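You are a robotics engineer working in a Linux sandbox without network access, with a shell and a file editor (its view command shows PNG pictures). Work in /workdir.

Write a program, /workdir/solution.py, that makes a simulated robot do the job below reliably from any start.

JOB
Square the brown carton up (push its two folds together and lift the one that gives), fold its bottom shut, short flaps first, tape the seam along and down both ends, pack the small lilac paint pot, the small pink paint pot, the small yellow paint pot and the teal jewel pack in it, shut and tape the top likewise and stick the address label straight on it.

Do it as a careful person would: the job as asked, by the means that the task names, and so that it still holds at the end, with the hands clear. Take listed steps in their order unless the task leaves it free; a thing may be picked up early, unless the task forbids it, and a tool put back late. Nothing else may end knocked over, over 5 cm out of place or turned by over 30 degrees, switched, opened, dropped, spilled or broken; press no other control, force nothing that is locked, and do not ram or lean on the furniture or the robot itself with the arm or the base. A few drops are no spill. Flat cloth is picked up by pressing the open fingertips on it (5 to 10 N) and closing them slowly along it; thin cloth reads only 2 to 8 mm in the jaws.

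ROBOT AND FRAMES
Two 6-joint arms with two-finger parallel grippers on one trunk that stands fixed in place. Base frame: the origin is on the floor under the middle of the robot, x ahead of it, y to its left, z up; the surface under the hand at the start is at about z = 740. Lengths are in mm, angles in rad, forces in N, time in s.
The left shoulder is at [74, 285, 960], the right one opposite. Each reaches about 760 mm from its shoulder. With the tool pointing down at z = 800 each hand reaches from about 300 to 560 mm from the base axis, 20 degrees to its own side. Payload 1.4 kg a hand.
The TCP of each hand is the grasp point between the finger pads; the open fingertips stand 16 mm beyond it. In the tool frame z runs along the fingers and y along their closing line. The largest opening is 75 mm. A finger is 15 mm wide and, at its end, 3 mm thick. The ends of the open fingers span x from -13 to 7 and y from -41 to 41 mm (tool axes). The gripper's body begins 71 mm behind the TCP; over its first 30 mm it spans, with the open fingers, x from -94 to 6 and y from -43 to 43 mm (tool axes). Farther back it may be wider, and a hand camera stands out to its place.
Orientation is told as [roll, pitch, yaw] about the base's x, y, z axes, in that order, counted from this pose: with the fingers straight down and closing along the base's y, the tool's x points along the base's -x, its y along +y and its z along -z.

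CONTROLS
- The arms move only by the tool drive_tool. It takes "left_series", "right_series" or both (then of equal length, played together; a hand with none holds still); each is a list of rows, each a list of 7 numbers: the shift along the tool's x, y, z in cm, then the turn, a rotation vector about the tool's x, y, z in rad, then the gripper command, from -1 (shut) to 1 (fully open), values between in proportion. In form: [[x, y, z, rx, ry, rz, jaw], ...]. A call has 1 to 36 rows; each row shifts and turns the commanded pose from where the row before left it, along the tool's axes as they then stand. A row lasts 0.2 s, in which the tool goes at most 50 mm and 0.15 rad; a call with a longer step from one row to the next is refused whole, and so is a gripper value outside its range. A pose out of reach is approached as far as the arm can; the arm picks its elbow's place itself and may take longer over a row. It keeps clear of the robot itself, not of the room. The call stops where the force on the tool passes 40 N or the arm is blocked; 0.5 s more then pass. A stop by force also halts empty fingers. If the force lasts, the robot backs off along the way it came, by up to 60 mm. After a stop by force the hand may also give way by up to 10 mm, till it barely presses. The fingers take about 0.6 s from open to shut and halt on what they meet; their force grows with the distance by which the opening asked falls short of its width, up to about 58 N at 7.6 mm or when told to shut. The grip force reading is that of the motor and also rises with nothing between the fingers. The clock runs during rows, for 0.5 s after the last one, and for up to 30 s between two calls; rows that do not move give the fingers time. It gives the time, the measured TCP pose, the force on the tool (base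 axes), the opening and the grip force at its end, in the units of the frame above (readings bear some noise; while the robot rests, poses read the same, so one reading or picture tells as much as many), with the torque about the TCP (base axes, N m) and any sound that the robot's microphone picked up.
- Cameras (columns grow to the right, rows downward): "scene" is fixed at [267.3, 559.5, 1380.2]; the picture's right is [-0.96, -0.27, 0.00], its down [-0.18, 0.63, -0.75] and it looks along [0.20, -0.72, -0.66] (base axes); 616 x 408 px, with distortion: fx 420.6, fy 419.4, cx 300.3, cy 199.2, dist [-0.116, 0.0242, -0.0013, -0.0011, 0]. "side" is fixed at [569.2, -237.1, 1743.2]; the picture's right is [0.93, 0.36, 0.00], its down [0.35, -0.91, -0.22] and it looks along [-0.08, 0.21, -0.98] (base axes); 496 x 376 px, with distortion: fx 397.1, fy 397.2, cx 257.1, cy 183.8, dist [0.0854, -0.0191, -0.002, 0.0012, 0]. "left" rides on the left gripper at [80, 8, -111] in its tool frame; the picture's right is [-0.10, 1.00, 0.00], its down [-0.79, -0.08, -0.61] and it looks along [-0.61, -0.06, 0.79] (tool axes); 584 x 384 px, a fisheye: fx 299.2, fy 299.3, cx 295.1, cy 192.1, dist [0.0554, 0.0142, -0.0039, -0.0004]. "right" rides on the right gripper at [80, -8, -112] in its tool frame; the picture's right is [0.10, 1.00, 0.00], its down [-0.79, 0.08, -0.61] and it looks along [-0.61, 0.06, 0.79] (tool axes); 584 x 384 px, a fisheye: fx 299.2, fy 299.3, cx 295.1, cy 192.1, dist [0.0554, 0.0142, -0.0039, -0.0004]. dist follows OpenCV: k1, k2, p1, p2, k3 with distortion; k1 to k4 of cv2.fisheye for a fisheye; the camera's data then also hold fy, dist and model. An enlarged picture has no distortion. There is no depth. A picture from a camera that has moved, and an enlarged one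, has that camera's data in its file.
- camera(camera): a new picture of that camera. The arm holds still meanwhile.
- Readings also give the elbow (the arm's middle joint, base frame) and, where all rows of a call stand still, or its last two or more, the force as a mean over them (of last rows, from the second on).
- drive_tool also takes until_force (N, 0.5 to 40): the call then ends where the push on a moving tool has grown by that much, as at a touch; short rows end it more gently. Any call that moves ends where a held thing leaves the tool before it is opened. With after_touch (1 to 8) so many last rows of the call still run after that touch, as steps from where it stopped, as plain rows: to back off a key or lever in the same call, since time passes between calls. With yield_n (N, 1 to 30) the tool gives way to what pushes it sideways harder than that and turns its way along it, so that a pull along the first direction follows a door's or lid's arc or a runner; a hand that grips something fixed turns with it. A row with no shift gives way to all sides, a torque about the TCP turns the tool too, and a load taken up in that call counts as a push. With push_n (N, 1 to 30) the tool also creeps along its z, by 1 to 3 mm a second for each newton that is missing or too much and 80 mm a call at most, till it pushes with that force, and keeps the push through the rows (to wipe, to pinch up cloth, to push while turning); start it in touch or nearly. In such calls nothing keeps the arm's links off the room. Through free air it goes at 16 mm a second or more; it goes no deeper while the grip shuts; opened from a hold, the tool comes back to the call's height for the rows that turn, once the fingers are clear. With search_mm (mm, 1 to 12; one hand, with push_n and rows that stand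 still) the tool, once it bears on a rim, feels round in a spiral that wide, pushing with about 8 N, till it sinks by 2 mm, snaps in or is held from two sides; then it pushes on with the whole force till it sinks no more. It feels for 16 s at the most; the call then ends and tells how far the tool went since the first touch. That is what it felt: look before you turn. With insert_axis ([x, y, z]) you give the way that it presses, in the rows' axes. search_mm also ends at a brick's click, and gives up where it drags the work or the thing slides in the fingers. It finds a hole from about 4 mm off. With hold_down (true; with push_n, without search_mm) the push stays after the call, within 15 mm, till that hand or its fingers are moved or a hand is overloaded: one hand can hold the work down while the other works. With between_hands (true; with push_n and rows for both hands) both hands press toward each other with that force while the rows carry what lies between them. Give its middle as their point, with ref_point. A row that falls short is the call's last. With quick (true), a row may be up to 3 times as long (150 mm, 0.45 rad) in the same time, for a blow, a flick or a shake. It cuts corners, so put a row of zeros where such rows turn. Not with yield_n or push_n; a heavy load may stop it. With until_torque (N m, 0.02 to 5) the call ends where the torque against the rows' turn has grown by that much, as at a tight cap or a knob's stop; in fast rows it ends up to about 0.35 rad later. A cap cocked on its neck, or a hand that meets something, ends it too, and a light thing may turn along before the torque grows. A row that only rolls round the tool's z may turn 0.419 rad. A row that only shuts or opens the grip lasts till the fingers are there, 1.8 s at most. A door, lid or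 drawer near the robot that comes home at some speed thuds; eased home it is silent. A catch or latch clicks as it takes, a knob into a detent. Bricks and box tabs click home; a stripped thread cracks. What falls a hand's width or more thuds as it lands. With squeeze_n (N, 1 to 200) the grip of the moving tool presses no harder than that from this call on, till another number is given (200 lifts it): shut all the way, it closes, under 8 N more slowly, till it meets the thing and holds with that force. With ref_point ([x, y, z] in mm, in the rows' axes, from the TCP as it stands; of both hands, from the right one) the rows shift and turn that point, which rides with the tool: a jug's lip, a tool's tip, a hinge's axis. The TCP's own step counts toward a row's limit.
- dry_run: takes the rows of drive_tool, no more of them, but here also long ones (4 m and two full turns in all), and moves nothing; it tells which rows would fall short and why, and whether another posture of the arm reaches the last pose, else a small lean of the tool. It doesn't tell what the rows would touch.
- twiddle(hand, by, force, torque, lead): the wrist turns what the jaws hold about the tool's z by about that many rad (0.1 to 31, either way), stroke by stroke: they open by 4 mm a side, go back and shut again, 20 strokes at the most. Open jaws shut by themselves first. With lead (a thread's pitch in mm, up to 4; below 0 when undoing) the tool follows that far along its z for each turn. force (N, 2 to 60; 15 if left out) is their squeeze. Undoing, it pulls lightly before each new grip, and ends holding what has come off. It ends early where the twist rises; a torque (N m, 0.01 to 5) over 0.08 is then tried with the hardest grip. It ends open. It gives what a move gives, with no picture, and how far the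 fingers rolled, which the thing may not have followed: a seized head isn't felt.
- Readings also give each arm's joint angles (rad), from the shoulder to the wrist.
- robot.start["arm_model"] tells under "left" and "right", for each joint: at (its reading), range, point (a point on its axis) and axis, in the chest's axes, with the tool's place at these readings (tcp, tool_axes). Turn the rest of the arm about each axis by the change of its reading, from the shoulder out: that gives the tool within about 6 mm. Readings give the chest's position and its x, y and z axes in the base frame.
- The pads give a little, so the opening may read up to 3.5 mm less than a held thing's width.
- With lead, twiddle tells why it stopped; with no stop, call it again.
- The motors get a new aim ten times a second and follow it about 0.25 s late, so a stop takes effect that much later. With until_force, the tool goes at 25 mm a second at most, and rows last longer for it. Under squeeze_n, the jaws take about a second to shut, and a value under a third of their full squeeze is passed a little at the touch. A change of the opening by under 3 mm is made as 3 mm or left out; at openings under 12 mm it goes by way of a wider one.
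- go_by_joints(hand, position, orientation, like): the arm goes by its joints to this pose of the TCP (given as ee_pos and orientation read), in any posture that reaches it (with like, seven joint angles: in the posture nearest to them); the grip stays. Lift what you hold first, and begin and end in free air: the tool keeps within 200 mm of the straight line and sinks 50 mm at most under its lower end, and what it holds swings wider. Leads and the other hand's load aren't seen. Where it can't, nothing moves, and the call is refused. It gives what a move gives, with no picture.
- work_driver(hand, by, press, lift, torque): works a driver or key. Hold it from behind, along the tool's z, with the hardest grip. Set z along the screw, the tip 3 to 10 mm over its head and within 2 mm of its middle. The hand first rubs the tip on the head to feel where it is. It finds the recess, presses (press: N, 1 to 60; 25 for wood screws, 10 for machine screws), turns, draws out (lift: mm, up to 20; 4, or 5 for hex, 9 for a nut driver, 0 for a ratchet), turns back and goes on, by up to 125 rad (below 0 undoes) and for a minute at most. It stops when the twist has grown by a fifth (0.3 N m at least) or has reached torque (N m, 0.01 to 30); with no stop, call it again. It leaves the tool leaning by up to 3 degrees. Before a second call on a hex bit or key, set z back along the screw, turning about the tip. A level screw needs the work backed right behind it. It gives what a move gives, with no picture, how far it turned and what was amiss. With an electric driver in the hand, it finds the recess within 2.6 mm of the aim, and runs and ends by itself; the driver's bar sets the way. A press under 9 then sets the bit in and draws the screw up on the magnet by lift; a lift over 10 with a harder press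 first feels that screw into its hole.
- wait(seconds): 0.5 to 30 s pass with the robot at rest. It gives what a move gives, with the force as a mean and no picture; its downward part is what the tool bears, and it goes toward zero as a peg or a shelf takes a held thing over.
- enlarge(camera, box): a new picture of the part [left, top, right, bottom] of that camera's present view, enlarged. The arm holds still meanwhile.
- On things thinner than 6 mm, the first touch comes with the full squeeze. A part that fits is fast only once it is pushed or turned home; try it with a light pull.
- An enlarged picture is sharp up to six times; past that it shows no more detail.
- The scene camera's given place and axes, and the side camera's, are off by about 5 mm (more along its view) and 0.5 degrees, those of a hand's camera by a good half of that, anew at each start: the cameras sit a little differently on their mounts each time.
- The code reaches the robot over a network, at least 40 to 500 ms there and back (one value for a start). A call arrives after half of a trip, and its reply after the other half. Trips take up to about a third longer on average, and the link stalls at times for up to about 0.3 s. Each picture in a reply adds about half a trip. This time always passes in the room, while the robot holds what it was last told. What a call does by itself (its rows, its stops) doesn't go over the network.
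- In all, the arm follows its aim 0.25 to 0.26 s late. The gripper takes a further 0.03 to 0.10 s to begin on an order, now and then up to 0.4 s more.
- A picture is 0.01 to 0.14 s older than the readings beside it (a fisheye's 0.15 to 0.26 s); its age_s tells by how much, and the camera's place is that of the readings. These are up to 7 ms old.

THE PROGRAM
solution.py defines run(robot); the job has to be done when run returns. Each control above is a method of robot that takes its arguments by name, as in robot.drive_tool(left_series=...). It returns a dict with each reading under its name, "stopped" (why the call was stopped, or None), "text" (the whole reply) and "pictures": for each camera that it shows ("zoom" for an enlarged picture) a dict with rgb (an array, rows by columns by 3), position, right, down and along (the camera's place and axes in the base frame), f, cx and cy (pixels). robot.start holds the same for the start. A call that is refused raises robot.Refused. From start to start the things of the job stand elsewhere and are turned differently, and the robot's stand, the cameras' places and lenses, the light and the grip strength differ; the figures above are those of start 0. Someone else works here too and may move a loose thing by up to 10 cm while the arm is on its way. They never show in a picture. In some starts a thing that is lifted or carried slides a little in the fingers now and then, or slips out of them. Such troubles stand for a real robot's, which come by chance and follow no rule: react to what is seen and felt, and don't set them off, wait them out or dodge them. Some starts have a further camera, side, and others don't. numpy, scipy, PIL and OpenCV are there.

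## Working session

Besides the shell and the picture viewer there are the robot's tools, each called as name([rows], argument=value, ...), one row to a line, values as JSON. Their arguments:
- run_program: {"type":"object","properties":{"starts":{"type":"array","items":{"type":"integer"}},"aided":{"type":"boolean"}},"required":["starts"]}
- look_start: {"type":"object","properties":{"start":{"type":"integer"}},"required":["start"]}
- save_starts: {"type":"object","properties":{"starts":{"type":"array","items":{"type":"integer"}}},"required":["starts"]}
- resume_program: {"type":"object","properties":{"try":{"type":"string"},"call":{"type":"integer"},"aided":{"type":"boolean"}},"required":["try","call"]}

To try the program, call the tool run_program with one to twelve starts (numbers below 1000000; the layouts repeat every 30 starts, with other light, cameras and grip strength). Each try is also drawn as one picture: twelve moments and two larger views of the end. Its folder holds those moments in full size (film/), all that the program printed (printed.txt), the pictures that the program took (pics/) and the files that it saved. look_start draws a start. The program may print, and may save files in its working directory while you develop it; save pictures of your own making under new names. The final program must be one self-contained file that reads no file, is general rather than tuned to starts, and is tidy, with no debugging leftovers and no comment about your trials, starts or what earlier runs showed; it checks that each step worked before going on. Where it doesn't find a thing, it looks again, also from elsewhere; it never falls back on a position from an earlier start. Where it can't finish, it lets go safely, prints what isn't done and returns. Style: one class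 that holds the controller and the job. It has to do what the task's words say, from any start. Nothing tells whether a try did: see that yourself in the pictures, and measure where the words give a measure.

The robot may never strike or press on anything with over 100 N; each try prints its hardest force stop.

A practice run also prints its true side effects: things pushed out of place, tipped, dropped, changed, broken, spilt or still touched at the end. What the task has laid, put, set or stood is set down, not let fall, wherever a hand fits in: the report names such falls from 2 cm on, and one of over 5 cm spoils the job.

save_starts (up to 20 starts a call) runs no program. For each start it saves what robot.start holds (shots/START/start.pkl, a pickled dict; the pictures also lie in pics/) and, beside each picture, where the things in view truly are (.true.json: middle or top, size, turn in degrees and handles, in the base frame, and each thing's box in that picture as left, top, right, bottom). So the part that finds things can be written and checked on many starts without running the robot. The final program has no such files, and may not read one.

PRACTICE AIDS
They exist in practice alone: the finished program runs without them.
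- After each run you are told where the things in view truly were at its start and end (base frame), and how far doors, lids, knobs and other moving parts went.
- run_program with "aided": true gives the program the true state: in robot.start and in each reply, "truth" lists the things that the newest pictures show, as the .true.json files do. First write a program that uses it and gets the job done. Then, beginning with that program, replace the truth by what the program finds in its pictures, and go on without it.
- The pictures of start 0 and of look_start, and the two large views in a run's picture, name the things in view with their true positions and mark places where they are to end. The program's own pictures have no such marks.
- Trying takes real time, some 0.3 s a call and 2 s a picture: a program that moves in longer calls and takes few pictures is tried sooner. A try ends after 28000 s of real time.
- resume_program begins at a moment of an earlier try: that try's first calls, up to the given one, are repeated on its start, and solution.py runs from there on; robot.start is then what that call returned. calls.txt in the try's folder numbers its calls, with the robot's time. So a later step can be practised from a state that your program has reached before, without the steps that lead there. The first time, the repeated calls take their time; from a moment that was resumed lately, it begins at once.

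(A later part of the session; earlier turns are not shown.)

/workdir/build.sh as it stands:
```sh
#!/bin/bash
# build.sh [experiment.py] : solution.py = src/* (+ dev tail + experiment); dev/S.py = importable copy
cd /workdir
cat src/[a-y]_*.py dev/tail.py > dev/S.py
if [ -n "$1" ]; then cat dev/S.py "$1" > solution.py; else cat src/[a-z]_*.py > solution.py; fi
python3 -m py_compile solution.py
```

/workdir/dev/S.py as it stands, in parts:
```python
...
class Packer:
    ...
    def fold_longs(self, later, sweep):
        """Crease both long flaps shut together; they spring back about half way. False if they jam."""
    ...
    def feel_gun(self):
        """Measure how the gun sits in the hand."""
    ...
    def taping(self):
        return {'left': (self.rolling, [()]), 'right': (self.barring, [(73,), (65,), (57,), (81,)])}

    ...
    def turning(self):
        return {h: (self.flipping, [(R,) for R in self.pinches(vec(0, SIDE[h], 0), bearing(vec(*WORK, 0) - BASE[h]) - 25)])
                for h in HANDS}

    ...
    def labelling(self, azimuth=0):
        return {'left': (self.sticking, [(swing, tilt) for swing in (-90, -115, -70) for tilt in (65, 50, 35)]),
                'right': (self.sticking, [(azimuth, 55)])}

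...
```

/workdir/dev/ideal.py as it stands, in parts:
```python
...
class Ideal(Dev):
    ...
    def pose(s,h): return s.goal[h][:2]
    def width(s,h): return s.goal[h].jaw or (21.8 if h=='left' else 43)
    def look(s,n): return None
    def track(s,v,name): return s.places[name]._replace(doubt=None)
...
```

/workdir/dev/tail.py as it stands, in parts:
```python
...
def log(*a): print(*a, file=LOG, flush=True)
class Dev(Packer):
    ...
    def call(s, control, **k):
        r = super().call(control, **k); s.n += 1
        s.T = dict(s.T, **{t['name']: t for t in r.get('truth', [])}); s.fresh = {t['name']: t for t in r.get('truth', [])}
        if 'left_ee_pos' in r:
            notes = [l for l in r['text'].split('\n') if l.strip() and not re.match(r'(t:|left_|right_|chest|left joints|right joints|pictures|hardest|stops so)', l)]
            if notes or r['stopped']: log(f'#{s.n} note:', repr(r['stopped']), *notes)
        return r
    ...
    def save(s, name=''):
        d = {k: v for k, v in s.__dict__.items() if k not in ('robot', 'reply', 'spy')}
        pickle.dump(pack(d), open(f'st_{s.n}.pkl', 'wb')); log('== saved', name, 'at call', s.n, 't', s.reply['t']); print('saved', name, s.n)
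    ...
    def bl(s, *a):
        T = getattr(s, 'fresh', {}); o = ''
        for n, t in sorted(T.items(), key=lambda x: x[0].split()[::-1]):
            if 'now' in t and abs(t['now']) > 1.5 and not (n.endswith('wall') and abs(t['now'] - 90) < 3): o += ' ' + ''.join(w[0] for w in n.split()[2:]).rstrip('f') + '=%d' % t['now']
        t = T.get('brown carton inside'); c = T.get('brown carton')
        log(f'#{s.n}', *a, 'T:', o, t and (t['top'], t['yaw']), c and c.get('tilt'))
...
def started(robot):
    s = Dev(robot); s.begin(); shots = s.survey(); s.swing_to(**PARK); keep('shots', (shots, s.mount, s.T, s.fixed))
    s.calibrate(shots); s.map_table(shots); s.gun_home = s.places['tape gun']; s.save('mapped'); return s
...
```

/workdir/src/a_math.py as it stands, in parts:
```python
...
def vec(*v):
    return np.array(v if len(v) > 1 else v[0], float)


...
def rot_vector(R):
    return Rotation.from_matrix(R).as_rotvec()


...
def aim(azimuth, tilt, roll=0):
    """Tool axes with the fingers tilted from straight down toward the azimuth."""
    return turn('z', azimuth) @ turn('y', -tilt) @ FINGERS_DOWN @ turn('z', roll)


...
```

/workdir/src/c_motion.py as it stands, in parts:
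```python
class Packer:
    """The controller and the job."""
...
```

```bash
cd /workdir; sed -i "s/    def look(s,n): return None/    def look(s,n): return make_view(n,s.robot.start['pictures'][n])/" dev/ideal.py; cd v; export OMP_NUM_THREADS=1 OPENBLAS_NUM_THREADS=1; time python3 ../dev/ideal.py 24 7
```

```text
== 24: sim 1025 cpu 18: fold_shorts (400 20 90°) 14; fold_longs (400 20 25°) 14; fetch_gun (408 465 70°) 14
   ! position/swing_gun [] l:room-3
   ! approach/travel [] r:carton-3; pack (380 -40 40°) 14; reloc yellow; fold_shorts (400 20 90°) 14; fold_longs (450 -30 25°) 7; fold_longs (450 -30 25°) 7 stay; tape (425 20 31°) 14
   ! approach/travel [] r:carton-14
   ! return_gun/swing_gun [] l:room-3
== 7: sim 1038 cpu 21: erect (375 56 95°) 14; fold_shorts (400 20 90°) 14; fold_longs (400 20 25°) 14
   ! close/fold_longs [4] l:cmdarm-0 r:cmdarm-0; fetch_gun (408 414 70°) 14; pack (355 -40 50°) 14; reloc pink; fold_shorts (400 20 90°) 14; fold_longs (450 -5 25°) 4
   ! approach/travel [] r:label-8; fold_longs (450 -5 25°) 4 stay; tape (425 20 31°) 14
   ! approach/travel [] r:carton-13
real	0m21.289s
user	0m38.726s
sys	0m0.119s
```

```bash
cd /workdir/v; export OMP_NUM_THREADS=1 OPENBLAS_NUM_THREADS=1; time python3 ../dev/ideal.py 0 1 2 3 4 5 6 8 9 10 11 12 13 15 | grep -v "^   ! approach/travel \[\] r:carton-[0-9]*$" | cut -c1-420
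```

```text
== 0: sim 1065 cpu 26: erect (400 30 103°) 14 cpu7; reloc lilac; reloc yellow; fold_shorts (400 20 90°) 14; fold_longs (400 20 25°) 14; fetch_gun (408 464 70°) 14
   ! approach/travel [] r:carton-4; pack (380 -40 50°) 13; fold_shorts (400 20 90°) 14; fold_longs (475 -5 31°) 8 cpu4; fold_longs (475 -5 31°) 8 stay; tape (425 20 25°) 14
== 1: sim 1034 cpu 31: erect (400 -19 87°) 13 cpu9; reloc pink; fold_shorts (400 20 90°) 14; fold_longs (400 20 25°) 14; fetch_gun (408 415 70°) 14; pack (380 -40 50°) 14; fold_shorts (400 20 90°) 14; fold_longs (450 -30 31°) 4 cpu5; fold_longs (450 -30 31°) 4 stay; tape (425 20 31°) 14
   ! tape/tape_seam [3] l:arm-5
   ! tape/tape_seam [3] r:arm-5
   ! stick_label [2] r:cmdarm-6
== 2: sim 374 cpu 19: erect (400 -68 111°) 10 cpu11; reloc yellow
   ! approach/travel [] l:blank-6
   ! stand_by/travel [] l:blank-6; fold_shorts (400 20 90°) 14; fold_longs (375 -5 25°) 14; fetch_gun (358 365 70°) 10
   ! position/swing_gun [] l:room-11; FAILED close_bottom Trouble("a pose is out of the left arm's reach") [('travel', 880), ('swing_to', 808), ('move', 2087), ('move', 760)]
== 3: sim 1043 cpu 31: erect (425 -19 95°) 12 cpu11; reloc pink; fold_shorts (400 20 90°) 14; fold_longs (400 20 25°) 14; fetch_gun (408 415 70°) 14; pack (355 -40 50°) 14; fold_shorts (400 20 90°) 14; fold_longs (450 -55 25°) 8; fold_longs (450 -55 25°) 8 stay
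   ! close/fold_longs [4] l:cmdarm-0 r:cmdarm-0; tape (425 20 31°) 14
== 4: sim 650 cpu 14: erect (400 120 118°) 9 cpu4; reloc pink; fold_shorts (425 45 90°) 14; fold_longs (425 45 25°) 14; fetch_gun (360 528 85°) 14
   ! approach/travel [] r:carton-6; pack (380 35 30°) 14; reloc lilac; reloc jewel
   ! relocate/take [2] r:table-6
   ! take/grip [] r:table-6; FAILED pack Trouble("a pose is out of the right arm's reach") [('put_in', 1981), ('convey', 1421), ('move', 2087), ('move', 760)]
== 5: sim 1099 cpu 30: erect (425 31 95°) 13 cpu8; reloc yellow; reloc pink; fold_shorts (400 20 90°) 14; fold_longs (400 20 25°) 14; fetch_gun (408 465 70°) 14
   ! position/swing_gun [] l:room-14; pack (355 -40 50°) 14; reloc jewel
   ! relocate/take [2] r:chest-4 r:cmdchest-3
   ! take/grip [] r:chest-4 r:cmdchest-3; fold_shorts (400 20 90°) 14; fold_longs (450 -5 25°) 3 cpu5; fold_longs (450 -5 25°) 3 stay; tape (425 20 25°) 12
   ! return_gun/swing_gun [] l:room-14
== 6: sim 843 cpu 20: erect (375 120 110°) 7; reloc jewel; erect (425 120 118°) 14
   ! stand_by/travel [] l:blank-5; fold_shorts (425 45 90°) 14; fold_longs (425 45 25°) 14; fetch_gun (360 528 85°) 14
   ! approach/travel [] r:carton-5; pack (380 35 30°) 14; reloc pink; reloc yellow; fold_shorts (425 45 90°) 14; fold_longs (475 -5 31°) 7; FAILED close_top Trouble('the right hand cannot get at the carton') [('position', 1442), ('bring', 1608), ('approach', 33), ('approach', 1280)]
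== 8: sim 1108 cpu 31: erect (400 5 103°) 12 cpu9; reloc lilac
   ! stand_by/travel [] l:blank-7; fold_shorts (400 20 90°) 14; fold_longs (400 20 25°) 14; fetch_gun (408 464 70°) 14
   ! position/swing_gun [] l:room-15
   ! approach/travel [] r:carton-6; pack (380 -40 40°) 14; reloc yellow; reloc jewel; fold_shorts (400 20 90°) 14; fold_longs (475 -5 31°) 7 cpu5; fold_longs (475 -5 31°) 7 stay; tape (425 20 25°) 14
   ! return_gun/swing_gun [] l:room-15
== 9: sim 739 cpu 23: erect (350 -20 87°) 12 cpu8; reloc jewel; fold_longs (400 20 25°) 14; fetch_gun (408 414 78°) 14
   ! position/swing_gun [] l:room-5
   ! position/swing_gun [] l:room-13; pack (380 -40 50°) 13; fold_shorts (400 -5 90°) 14; fold_longs (475 -5 31°) 6 cpu5; FAILED close_top Trouble('the right hand cannot get at the carton') [('position', 1442), ('bring', 1608), ('approach', 33), ('approach', 1280)]
== 10: sim 1035 cpu 23: erect (450 56 119°) 8; erect (450 56 119°) 8 stay
   ! approach/travel [] l:blank-4
   ! stand_by/travel [] l:blank-6; fold_shorts (400 20 90°) 14; fold_longs (425 20 25°) 14; fetch_gun (433 414 70°) 14; pack (405 -65 40°) 14; fold_shorts (400 20 90°) 14
   ! close/fold_shorts [3] l:cmdarm-1 r:cmdarm-1; fold_longs (475 -30 31°) 7; fold_longs (475 -30 31°) 7 stay; tape (425 20 25°) 14
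== 11: sim 255 cpu 13: erect (350 -21 103°) 10 cpu9; reloc lilac; fold_longs (400 20 25°) 14; FAILED close_bottom Trouble('the right hand cannot get at the carton') [('position', 1442), ('bring', 1608), ('approach', 33), ('approach', 1280)]
== 12: sim 287 cpu 10: erect (325 144 93°) -7 cpu5; reloc pink
   ! position/slide_blank [2] r:table-4
   ! position/slide_blank [3] r:table-4; erect (400 120 93°) 14
   ! stand_by/travel [] l:blank-5; fold_shorts (400 45 95°) 14; fold_longs (400 45 31°) 14; FAILED close_bottom Trouble('the left hand cannot get at the carton') [('position', 1442), ('bring', 1608), ('approach', 33), ('approach', 1280)]
== 13: sim 782 cpu 21: erect (400 5 95°) 14; reloc lilac; fold_shorts (400 20 90°) 14; fold_longs (400 20 25°) 14; fetch_gun (408 464 70°) 14
   ! approach/travel [] r:carton-3; pack (355 -40 50°) 14; reloc pink; fold_shorts (400 20 90°) 14; fold_longs (475 -30 31°) 8; FAILED close_top Trouble('the right arm finds no way round the things on the table') [('approach', 33), ('approach', 1284), ('travel', 880), ('route', 874)]
== 15: sim 311 cpu 5: erect (450 244 109°) 14; reloc yellow; reloc lilac; reloc jewel; reloc lilac; reloc jewel; FAILED close_bottom Trouble('there is no room on the table to work on the carton') [('set_up', 1620), ('position', 1437), ('choose_station', 35), ('choose_station', 1270)]
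real	2m40.041s
user	4m57.985s
sys	0m0.481s
```

```bash
cd /workdir; cat >> dev/tail.py <<'E'
def steps(s):
    return [('erect', s.erect), ('shorts1', s.fold_shorts), ('longs1', lambda: s.fold_longs([s.taping(), s.turning()], 50) or 1 / 0), ('tape1', s.tape), ('flip', s.flip), ('pack', s.pack),
            ('shorts2', s.fold_shorts), ('longs2', lambda: s.fold_longs([s.taping(), s.labelling()], 0) or 1 / 0), ('tape2', s.tape), ('label', s.stick_label), ('home', s.return_gun)]
def carry_on(s, first, last='home'):
    todo = steps(s); names = [n for n, _ in todo]
    for name, f in todo[names.index(first):names.index(last) + 1]:
        try: f(); s.depth = 0; s.save(name)
        except Exception as e:
            log(''.join(traceback.format_exception(e)[-5:])[-900:]); print('FAILED', name, repr(e)); return False
    return True
def spying(s):
    def spy():
        f = [x.name for x in traceback.extract_stack()]
        if not {'take', 'relocate', 'slide_blank'} & set(f): s.call('camera', camera='side' if 'side' in s.fixed and {'tape_seam', 'put_in'} & set(f) else 'scene'); s.bl()
    s.spy = spy
def _feel(s):
    Packer.feel_gun(s); t = s.fresh.get('red tape gun'); (p, R), (g, A) = s.pose('left'), s.gun_grip
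    log(f'#{s.n}   grip', g, 'turned', np.degrees(rot_vector(A @ aim(180, 0).T)), *(('centre err', (p + R @ A.T @ (vec(-141.5, 50, 769) - g) - vec(t['centre']))) if t else ()))
Dev.feel_gun = _feel
E
cat > x/e2.py <<'E'
def run(robot):
    s=started(robot); spying(s); carry_on(s,'erect')
E
./build.sh x/e2.py
```

```text
(no output)
```

run_program(starts=[24,7,5], aided=true)

```text
start 24: the program ran to its end; ended at 508 s after 298 calls; force stops 0; side effects: none; picture: runs/067_start24/film.png
truly, at the start (base frame, mm): brown carton middle [411.0, 33.0, 742.0], turned -72.0 degrees; small lilac paint pot middle [312.0, -321.0, 759.0], turned 157.0 degrees; brown carton inside top [368.0, 19.0, 818.0], turned -72.0 degrees; small pink paint pot middle [469.0, -315.0, 759.0], turned -79.0 degrees; small yellow paint pot middle [297.0, -185.0, 759.0], turned -104.0 degrees; teal jewel pack middle [377.0, -411.0, 753.0], turned 26.0 degrees; address label middle [601.0, -312.0, 815.0], turned -96.0 degrees; brown carton left bottom flap middle [319.0, 39.0, 748.0], turned to 0.0 degrees (shut 90.0, open 0.0); brown carton front bottom flap middle [326.0, 5.0, 742.0], turned to 0.0 degrees (shut 90.0, open 0.0); brown carton left wall middle [400.0, 66.0, 748.0], turned to 2.0 degrees (shut 90.0, open 0.0); brown carton back bottom flap middle [374.0, -138.0, 751.0], turned to 0.0 degrees (shut 90.0, open 0.0); brown carton right bottom flap middle [388.0, -170.0, 744.0], turned to -0.0 degrees (shut 90.0, open 0.0); brown carton back wall middle [458.0, -110.0, 751.0], turned to 178.0 degrees (shut 90.0, open 0.0); brown carton left top flap middle [480.0, 93.0, 748.0], turned to 0.0 degrees (shut 90.0, open 0.0); brown carton front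 top flap middle [495.0, 61.0, 742.0], turned to 0.0 degrees (shut 90.0, open 0.0); label feeder middle [627.0, -314.0, 777.0], turned -96.0 degrees
truly, at the end (base frame, mm): brown carton middle [646.0, 215.0, 866.0], turned -163.0 degrees; small lilac paint pot middle [312.0, -321.0, 759.0], turned 157.0 degrees; brown carton inside top [669.0, 142.0, 911.0], turned -163.0 degrees; small pink paint pot middle [469.0, -315.0, 759.0], turned -79.0 degrees; small yellow paint pot middle [297.0, -185.0, 759.0], turned -104.0 degrees; teal jewel pack middle [377.0, -411.0, 753.0], turned 26.0 degrees; address label middle [601.0, -312.0, 815.0], turned -96.0 degrees; brown carton right wall middle [560.0, 109.0, 866.0], turned to 88.6 degrees (shut 90.0, open 0.0); brown carton right bottom flap middle [597.0, 119.0, 912.0], turned to 92.1 degrees (shut 90.0, open 0.0); red tape gun middle [327.0, 356.0, 769.0], turned 69.0 degrees; brown carton right top flap middle [560.0, 109.0, 782.0], turned to -0.0 degrees (shut 90.0, open 0.0); brown carton front bottom flap middle [657.0, 179.0, 917.0], turned to 90.3 degrees (shut 90.0, open 0.0); brown carton back bottom flap middle [677.0, 104.0, 918.0], turned to 89.2 degrees (shut 90.0, open 0.0)
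truly, parts that move: brown carton left bottom flap turns from 90 (shut) to 0 (open) degrees: 0 at the start, 0 to 164.2 on the way, 91.8 at the end; brown carton front bottom flap turns from 90 (shut) to 0 (open) degrees: 0 at the start, -1.3 to 90.5 on the way, 90.3 at the end; brown carton left wall turns from 90 (shut) to 0 (open) degrees: 2 at the start, 2 to 135 on the way, 88.6 at the end; brown carton back bottom flap turns from 90 (shut) to 0 (open) degrees: 0 at the start, -0.8 to 90.4 on the way, 89.2 at the end; brown carton right bottom flap turns from 90 (shut) to 0 (open) degrees: -0 at the start, -0 to 165.2 on the way, 92.1 at the end; brown carton back wall turns from 90 (shut) to 0 (open) degrees: 178 at the start, 45 to 178 on the way, 91.4 at the end; brown carton left top flap turns from 90 (shut) to 0 (open) degrees: 0 at the start, 0 to 8.9 on the way, 2.4 at the end; brown carton front top flap turns from 90 (shut) to 0 (open) degrees: 0 at the start, -0.1 to 7 on the way, 0 at the end
saved mapped 30
saved erect 105
saved shorts1 141
saved longs1 203
saved tape1 298
FAILED flip Trouble('the right hand cannot get at the carton')

start 7: the program ran to its end; ended at 427 s after 233 calls; force stops 0; side effects: none; picture: runs/067_start7/film.png
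truly, at the start (base frame, mm): brown carton middle [493.0, 55.0, 742.0], turned -90.0 degrees; small lilac paint pot middle [399.0, -348.0, 759.0], turned 105.0 degrees; brown carton inside top [448.0, 55.0, 818.0], turned -90.0 degrees; small pink paint pot middle [651.0, -298.0, 759.0], turned -106.0 degrees; small yellow paint pot middle [521.0, -483.0, 759.0], turned -19.0 degrees; teal jewel pack middle [347.0, -464.0, 753.0], turned 157.0 degrees; address label middle [510.0, -283.0, 815.0], turned -84.0 degrees; brown carton front bottom flap middle [404.0, 55.0, 742.0], turned to 0.0 degrees (shut 90.0, open 0.0); brown carton back bottom flap middle [404.0, -95.0, 751.0], turned to 0.0 degrees (shut 90.0, open 0.0); brown carton left bottom flap middle [408.0, 90.0, 748.0], turned to 0.0 degrees (shut 90.0, open 0.0); brown carton left wall middle [493.0, 90.0, 748.0], turned to 2.0 degrees (shut 90.0, open 0.0); brown carton back wall middle [493.0, -95.0, 751.0], turned to 178.0 degrees (shut 90.0, open 0.0); label feeder middle [536.0, -280.0, 777.0], turned -84.0 degrees; brown carton left top flap middle [578.0, 90.0, 748.0], turned to 0.0 degrees (shut 90.0, open 0.0); brown carton front top flap middle [582.0, 55.0, 742.0], turned to 0.0 degrees (shut 90.0, open 0.0); brown carton back top flap middle [582.0, -95.0, 751.0], turned to 0.0 degrees (shut 90.0, open 0.0)
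truly, at the end (base frame, mm): brown carton middle [350.0, 54.0, 866.0], turned -119.0 degrees; small lilac paint pot middle [399.0, -348.0, 759.0], turned 105.0 degrees; brown carton inside top [417.0, 17.0, 911.0], turned -119.0 degrees; small pink paint pot middle [651.0, -298.0, 759.0], turned -106.0 degrees; small yellow paint pot middle [521.0, -483.0, 759.0], turned -19.0 degrees; teal jewel pack middle [347.0, -464.0, 753.0], turned 157.0 degrees; address label middle [510.0, -283.0, 815.0], turned -84.0 degrees; brown carton left wall middle [470.0, 112.0, 866.0], turned to 87.4 degrees (shut 90.0, open 0.0); brown carton right wall middle [361.0, -84.0, 866.0], turned to 87.4 degrees (shut 90.0, open 0.0); brown carton left top flap middle [470.0, 112.0, 782.0], turned to -0.0 degrees (shut 90.0, open 0.0); brown carton right top flap middle [361.0, -84.0, 782.0], turned to 0.0 degrees (shut 90.0, open 0.0); brown carton left bottom flap middle [450.0, 79.0, 911.0], turned to 92.8 degrees (shut 90.0, open 0.0); brown carton right bottom flap middle [381.0, -51.0, 910.0], turned to 94.1 degrees (shut 90.0, open 0.0); red tape gun middle [546.0, 267.0, 769.0], turned 8.0 degrees; brown carton front top flap middle [350.0, 54.0, 778.0], turned to 0.5 degrees (shut 90.0, open 0.0); brown carton back wall middle [481.0, -26.0, 866.0], turned to 92.6 degrees (shut 90.0, open 0.0)
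truly, parts that move: brown carton front bottom flap turns from 90 (shut) to 0 (open) degrees: 0 at the start, 0 to 0 on the way, 0 at the end; brown carton back bottom flap turns from 90 (shut) to 0 (open) degrees: 0 at the start, 0 to 0 on the way, 0 at the end; brown carton left bottom flap turns from 90 (shut) to 0 (open) degrees: 0 at the start, 0 to 163.6 on the way, 92.8 at the end; brown carton left wall turns from 90 (shut) to 0 (open) degrees: 2 at the start, 2 to 135 on the way, 87.4 at the end; brown carton back wall turns from 90 (shut) to 0 (open) degrees: 178 at the start, 45 to 178 on the way, 92.6 at the end; brown carton left top flap turns from 90 (shut) to 0 (open) degrees: 0 at the start, 0 to 0 on the way, -0 at the end; brown carton front top flap turns from 90 (shut) to 0 (open) degrees: 0 at the start, 0 to 1.1 on the way, 0.5 at the end; brown carton back top flap turns from 90 (shut) to 0 (open) degrees: 0 at the start, 0 to 0.3 on the way, 0.3 at the end
saved mapped 30
saved erect 121
saved shorts1 214
FAILED longs1 Trouble('the right hand cannot get at the carton')

start 5: the program ran to its end; ended at 699 s after 344 calls; force stops 0; side effects: class gun is still touched; picture: runs/067_start5/film.png
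truly, at the start (base frame, mm): brown carton middle [497.0, 46.0, 742.0], turned -98.0 degrees; small lilac paint pot middle [520.0, -411.0, 759.0], turned -120.0 degrees; brown carton inside top [453.0, 53.0, 818.0], turned -98.0 degrees; small pink paint pot middle [468.0, -244.0, 759.0], turned -13.0 degrees; small yellow paint pot middle [339.0, -269.0, 759.0], turned -89.0 degrees; teal jewel pack middle [257.0, -114.0, 753.0], turned 6.0 degrees; address label middle [554.0, -297.0, 815.0], turned -83.0 degrees; brown carton front bottom flap middle [409.0, 59.0, 742.0], turned to 0.0 degrees (shut 90.0, open 0.0); brown carton left bottom flap middle [418.0, 93.0, 748.0], turned to 0.0 degrees (shut 90.0, open 0.0); brown carton back bottom flap middle [387.0, -89.0, 751.0], turned to 0.0 degrees (shut 90.0, open 0.0); brown carton left wall middle [502.0, 81.0, 748.0], turned to 2.0 degrees (shut 90.0, open 0.0); brown carton back wall middle [475.0, -102.0, 751.0], turned to 178.0 degrees (shut 90.0, open 0.0); label feeder middle [580.0, -294.0, 777.0], turned -83.0 degrees; brown carton back top flap middle [563.0, -115.0, 751.0], turned to 0.0 degrees (shut 90.0, open 0.0); brown carton left top flap middle [586.0, 69.0, 748.0], turned to 0.0 degrees (shut 90.0, open 0.0); brown carton front top flap middle [585.0, 34.0, 742.0], turned to 0.0 degrees (shut 90.0, open 0.0)
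truly, at the end (base frame, mm): brown carton middle [379.0, 33.0, 866.0], turned -164.0 degrees; small lilac paint pot middle [520.0, -411.0, 759.0], turned -120.0 degrees; brown carton inside top [401.0, -40.0, 911.0], turned -164.0 degrees; small pink paint pot middle [417.0, -443.0, 759.0], turned -42.0 degrees; small yellow paint pot middle [354.0, -343.0, 759.0], turned -103.0 degrees; teal jewel pack middle [256.0, -115.0, 753.0], turned 6.0 degrees; address label middle [554.0, -297.0, 815.0], turned -82.0 degrees; red tape gun middle [201.0, -86.0, 1136.0], turned 111.0 degrees; brown carton front bottom flap middle [387.0, 4.0, 940.0], turned to 53.3 degrees (shut 90.0, open 0.0); brown carton left bottom flap middle [471.0, -19.0, 910.0], turned to 94.1 degrees (shut 90.0, open 0.0); brown carton back bottom flap middle [414.0, -85.0, 940.0], turned to 52.4 degrees (shut 90.0, open 0.0); brown carton left wall middle [508.0, -9.0, 866.0], turned to 89.9 degrees (shut 90.0, open 0.0); brown carton right bottom flap middle [330.0, -61.0, 911.0], turned to 93.4 degrees (shut 90.0, open 0.0); brown carton back wall middle [422.0, -114.0, 866.0], turned to 90.1 degrees (shut 90.0, open 0.0); brown carton right wall middle [293.0, -72.0, 866.0], turned to 89.9 degrees (shut 90.0, open 0.0); brown carton front top flap middle [379.0, 33.0, 778.0], turned to 0.1 degrees (shut 90.0, open 0.0)
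truly, parts that move: brown carton front bottom flap turns from 90 (shut) to 0 (open) degrees: 0 at the start, 0 to 90.6 on the way, 53.3 at the end; brown carton left bottom flap turns from 90 (shut) to 0 (open) degrees: 0 at the start, 0 to 164.6 on the way, 94.1 at the end; brown carton back bottom flap turns from 90 (shut) to 0 (open) degrees: 0 at the start, 0 to 88.8 on the way, 52.4 at the end; brown carton left wall turns from 90 (shut) to 0 (open) degrees: 2 at the start, 2 to 135 on the way, 89.9 at the end; brown carton back wall turns from 90 (shut) to 0 (open) degrees: 178 at the start, 45 to 178 on the way, 90.1 at the end; brown carton back top flap turns from 90 (shut) to 0 (open) degrees: 0 at the start, -1.2 to 9.3 on the way, 1.3 at the end; brown carton left top flap turns from 90 (shut) to 0 (open) degrees: 0 at the start, 0 to 8.6 on the way, 0.7 at the end; brown carton front top flap turns from 90 (shut) to 0 (open) degrees: 0 at the start, -5.6 to 2 on the way, 0.1 at the end
saved mapped 30
saved erect 168
saved shorts1 204
saved longs1 266
FAILED tape1 Trouble('the left hand cannot get at the carton')
```

```bash
cd /workdir; wc -l src/*.py dev/*.py; ls runs | tail -8
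```

```text
   267 src/a_math.py
    74 src/b_const.py
   300 src/b_see.py
   252 src/c_motion.py
   190 src/d_calib.py
   121 src/e_find.py
   103 src/f_plan.py
   136 src/g_goods.py
   135 src/h_erect.py
   112 src/i_fold.py
   213 src/j_tape.py
   101 src/k_pack.py
    65 src/l_label.py
  2227 dev/S.py
    67 dev/box.py
     7 dev/cal0.py
    62 dev/cal1.py
    57 dev/cal2.py
    36 dev/cal3.py
    11 dev/cal4.py
    10 dev/cal5.py
    17 dev/cal6.py
    27 dev/col.py
   115 dev/ctl.py
     5 dev/ed.py
    12 dev/gun.py
    54 dev/ideal.py
    18 dev/kin_fit.py
    28 dev/lay.py
    88 dev/lib.py
    20 dev/mock.py
    11 dev/mont.py
    16 dev/plot.py
    13 dev/remap.py
    63 dev/see1.py
    14 dev/see2.py
    10 dev/see3.py
    10 dev/summ.py
    16 dev/t.py
     6 dev/t1.py
     9 dev/t2.py
     8 dev/t3.py
     7 dev/t4.py
   158 dev/tail.py
    16 dev/top.py
  5287 total
064_start7
065_start24
065_start4
065_start7
066_start24
067_start24
067_start5
067_start7
```

```bash
cd /workdir; cat src/j_tape.py
```

```text
    # ------------------------------------------------------------ the tape gun
    # It lies with its handle toward the robot, but tapes only when held with the hand turned half round.
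    # So it is first swung round on the table, to a rest where the hand can take it either way.

    @staticmethod
    def gripping(hand, azimuth, tilt):
        way = Way(HANDLE + vec(min(tilt, 0) * 1.5, 0, 0), aim(azimuth, tilt), 55, STILL)
        return [shifted(way, 75 * UP)], [shifted(way, 35 * UP)], [way]

    def hold_gun(self, p, R):
        """Note the left hand's pose in the frame of the gun that it holds."""
        self.gun_grip = p, R
        self.load['left'] = 4.3, (vec(-127, 33, 765) - p) @ R
        self.contact['left'] = (ROLLER - p) @ R
        self.cargo['left'] = gun_cargo(p, R)

    def holds_gun(self):
        """Whether the left hand still has it; if not, the hand makes way and the gun is looked for."""
        if 18 < self.width('left') < 27:
            return True
        self.drop_gun(self.gun_under_hand())
        self.inspect('tape gun', ['left'])
        return False

    def gun_under_hand(self):
        (p, R), (grip, axes) = self.pose('left'), self.gun_grip
        yaw = bearing(R @ axes[0])
        return Place((p - turn('z', yaw) @ grip) * (1, 1, 0), yaw)

    def drop_gun(self, place):
        self.load['left'], self.cargo['left'], self.contact['left'] = None, None, 10 * UP
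        self.gun_grip = HANDLE, aim(180, 0)
        self.move(left=Way(force=STILL), hold=1)
        self.grip('left', 55)
        self.note('tape gun', place)
        self.move(left=shifted(self.goal['left'], 75 * UP), step=15)

    def grasp_gun(self, recipe, styles):
        """Take the gun by its handle and lift it a little; False if it does not come."""
        plan = self.approach('tape gun', {'left': (recipe, styles)})
        self.follow(plan, 1, step=15)
        self.settle('left')
        self.follow(plan, 2, step=6)
        self.settle('left', tries=1)
        self.grip('left', 0, squeeze_n=200)
        place, (p, R) = self.forget('tape gun'), self.pose('left')
        G, planned = turn('z', place.yaw), plan['left'][2][0]
        self.hold_gun(((p - place.at) @ G) * (1, 0, 1) + HANDLE * (0, 1, 0), G.T @ planned.R)
        if 18 < self.width('left') < 27:
            self.move(left=shifted(self.goal['left'], 22 * UP), step=6, hold=2)
        return self.holds_gun()

    def lay_gun(self, place):
        way = carried(place, [Way(*self.gun_grip, 0, STILL)])[0]
        if norm(self.goal['left'].p - way.p) > 30:
            self.travel(left=shifted(way, 60 * UP))
        if self.holds_gun():
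            self.move(left=[shifted(way, 22 * UP), shifted(way, 4 * UP)], step=8)
            self.settle('left', tries=1)
            self.goal['left'] = way
            self.drop_gun(place)

    def swing_gun(self, station):
        def carrying(hand, *style):
            legs = self.gripping(hand, *style)
            return (*legs, towed(legs[2][0], self.places['tape gun'], station))

        start = self.places['tape gun']
        if self.grasp_gun(carrying, [(0, tilt) for tilt in GUN_TILTS]):
            way = Way(self.gun_grip[0] + 22 * UP, self.gun_grip[1], 0, STILL)
            pivot = HANDLE * (1, 1, 0)
            ends = [place.at + turn('z', place.yaw) @ pivot for place in (start, station)]
            for share in (.5, 1):
                yaw = start.yaw + (station.yaw - start.yaw) * share
                at = ends[0] + (ends[1] - ends[0]) * share - turn('z', yaw) @ pivot
                self.move(left=carried(Place(at, yaw), [way]), step=14, swing=.07)
                if not self.holds_gun():
                    return
            self.lay_gun(station)
            self.locate('tape gun', ['left'])

    def fetch_gun(self):
        """Take the gun with the hand turned half round."""
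        either = [{'left': (self.gripping, styles)} for styles in ([(180, 0)], [(0, tilt) for tilt in GUN_TILTS])]
        feet = vec([(-230, 33, 0), (-105, 90, 0), (-105, 20, 0), (-45, 20, 0)])
        yaw = 70 + self.table.yaw / 3
        ideal = Place(vec(310, 290 + self.table.yaw, 0) - turn('z', yaw) @ HANDLE * (1, 1, 0), yaw)
        for _ in range(4):
            self.position('tape gun', self.swing_gun, ideal, range(-24, 17, 8), either, feet)
            self.gun_rest = self.places['tape gun']
            if self.grasp_gun(self.gripping, [(180, 0)]):
                return
        raise Trouble('the tape gun does not come up')

    def return_gun(self):
        """Put the gun back as it lay at first."""
        for _ in range(4):
            now = self.inspect('tape gun', ['left'])
            if norm(now.at - self.gun_home.at) < 20 and abs(now.yaw - self.gun_home.yaw) < 8:
                return
            self.swing_gun(self.gun_home)
        raise Trouble('the tape gun is not back in its place')

    def feel_gun(self):
        """Measure how the gun sits in the hand."""
        (p, R), (grip, axes) = self.pose('left'), self.gun_grip
        views = [view._replace(at=grip + axes @ R.T @ (view.at - p), R=axes @ R.T @ view.R)
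                 for view in map(self.look, ('left', *self.fixed))]
        place = max((fit(views, held_gun, Place(STILL, 0, (pitch, 0)), (3, .5, 3, 3), 8) for pitch in (0, -8, 8, 16, 24)),
                    key=lambda place: place.match)
        if place.match > .45:
            swung = turn('z', place.yaw) @ turn('y', place.shape[0])
            origin = place.at + turn('z', place.yaw) @ (HANDLE + place.shape[1] * UP) - swung @ HANDLE
            self.hold_gun((grip - origin) @ swung, swung.T @ axes)

    # ------------------------------------------------------------ taping

    def rolling(self, hand):
        """The gun's roller goes up the near wall, along the seam and down the far wall, where the blade cuts."""
        top, (grip, axes) = self.places['carton'].shape[0] + 1.7, self.gun_grip
        cargo = gun_cargo(grip, axes)

        def roller(x, z, tilt, ahead=0, down=0):
            G = turn('y', tilt) @ vec([0, -1, 0], [0, 0, 1], [-1, 0, 0])
            return Way(vec(x, 0, top + z) + G @ (grip - ROLLER), G @ axes, 0, vec(ahead, 0, -down), cargo)

        bend = [heading(angle)[:2] for angle in (0, 30, 60, 90)]
        return ([roller(-160, 75, 0)], [roller(-150, 21, 0), roller(-140, -57, 0)], [roller(-126, -57, 0, 4)],
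                [roller(-114 - 12 * c, 12 * s, 10 * s, 4 * c, 6 * s) for c, s in bend] + [roller(-65, 12, 10, 1, 10), roller(-45, 12, 10, 1, 12)],
                [roller(95, 12, 10, 1, 12)],
                [roller(105, 12, 55, 1, 4)] + [roller(113 + 12 * s, 12 * c, 55, -3 * s, 3 * c) for c, s in bend] + [roller(125, -57, 58, -3.5)],
                [roller(x, -57, tilt, -3.5) for x, tilt in ((125, 45), (127, 35), (132, 25))],
                [roller(135, -57, 30), roller(160, -44, 35), roller(150, 41, 25)])

    def barring(self, hand, azimuth):
        """The shut right fingers lie across both long flaps: first ahead of the roller, then behind it."""
        top, R = self.places['carton'].shape[0] + 1.7, aim(azimuth, 84)

        def bar(x, angle, force=0, lift=0, back=0):
            across = (90 - FLAP * math.sin(deg(angle))) / math.sin(deg(azimuth)) - back
            point = vec(x, 0, top + FLAP * math.cos(deg(angle)) + lift) + across * heading(azimuth)
            return Way(point - R @ vec(7, 0, 16), R, 0, -force * UP)

        def leave(x):
            return [bar(x, 90), bar(x, 90, lift=20), bar(x, 90, lift=45, back=90)]

        return ([bar(40, 45, lift=55)], [bar(40, 45, lift=18)], [bar(40, a, np.interp(a, (45, 90), (3, 18))) for a in (45, 58, 68, 78, 90)],
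                leave(40), [bar(-45, 90, lift=45, back=90), bar(-45, 90, lift=22), bar(-45, 90, 15)], leave(-45))

    def taping(self):
        return {'left': (self.rolling, [()]), 'right': (self.barring, [(73,), (65,), (57,), (81,)])}

    def tape_seam(self):
        """One run of the gun; False if the tape did not take on the near wall."""
        self.travel(hold=4, left=carried(self.places['carton'], self.rolling('left')[0])[0])
        if not self.holds_gun():
            return False
        self.feel_gun()
        plan, place = self.approach('carton', self.taping()), self.places['carton']
        gun, bar = (functools.partial(self.follow, hands=[h]) for h in HANDS)
        bar(plan, 1, step=15)
        self.settle('right', tries=1)
        bar(plan, 2, step=7, hold=4)
        self.note('carton', place._replace(shape=(place.shape[0], 90, 90, 90, 90, 90)))
        now = self.track(self.pictures_of(self.middle('carton')), 'carton')
        if now:
            plan = self.moved_along(plan, place, self.note('carton', now))
        self.heard = ''
        gun(plan, 1, step=18)
        self.settle('left')
        gun(plan, 2, step=5, hold=3)
        gun(plan, 3, step=5)
        if 'rip' not in self.heard:
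            self.move(left=shifted(self.goal['left'], 70 * UP, force=STILL))
            bar(plan, 3, step=15)
            self.expect(90, 47)
            return False
        bar(plan, 3, step=15)
        gun(plan, 4, step=8)
        bar(plan, 4, step=12, hold=1)
        gun(plan, 5, step=6, hold=1)
        for _ in range(3):
            gun(plan, 6, step=5, hold=2)
            if 'snap' in self.heard:
                break
            plan['left'][6] = [way._replace(force=way.force * 1.4) for way in plan['left'][6]]
        else:
            raise Trouble('the tape is not cut')
        gun(plan, 7, step=10)
        bar(plan, 5, step=15)
        return True

    def tape(self):
        for _ in range(4):
            if self.cargo['left'] is None:
                self.set_up(25, range(-12, 25, 6), [self.taping()])
                self.fetch_gun()
            if self.tape_seam():
                self.stand_by('right')
                self.lay_gun(self.gun_rest)
                if min(self.inspect('carton').shape[2::2]) > 75:
                    return
                raise Trouble('the taped flaps have come up again')
        raise Trouble('the tape does not take')

    def close(self, later, sweep=0):
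        """Fold and tape the end that is up, at a place that also suits the task that follows."""
        for _ in range(2):
            self.fold_shorts()
            if self.fold_longs([self.taping(), later], sweep):
                return self.tape()
        raise Trouble('the long flaps do not fold')
```

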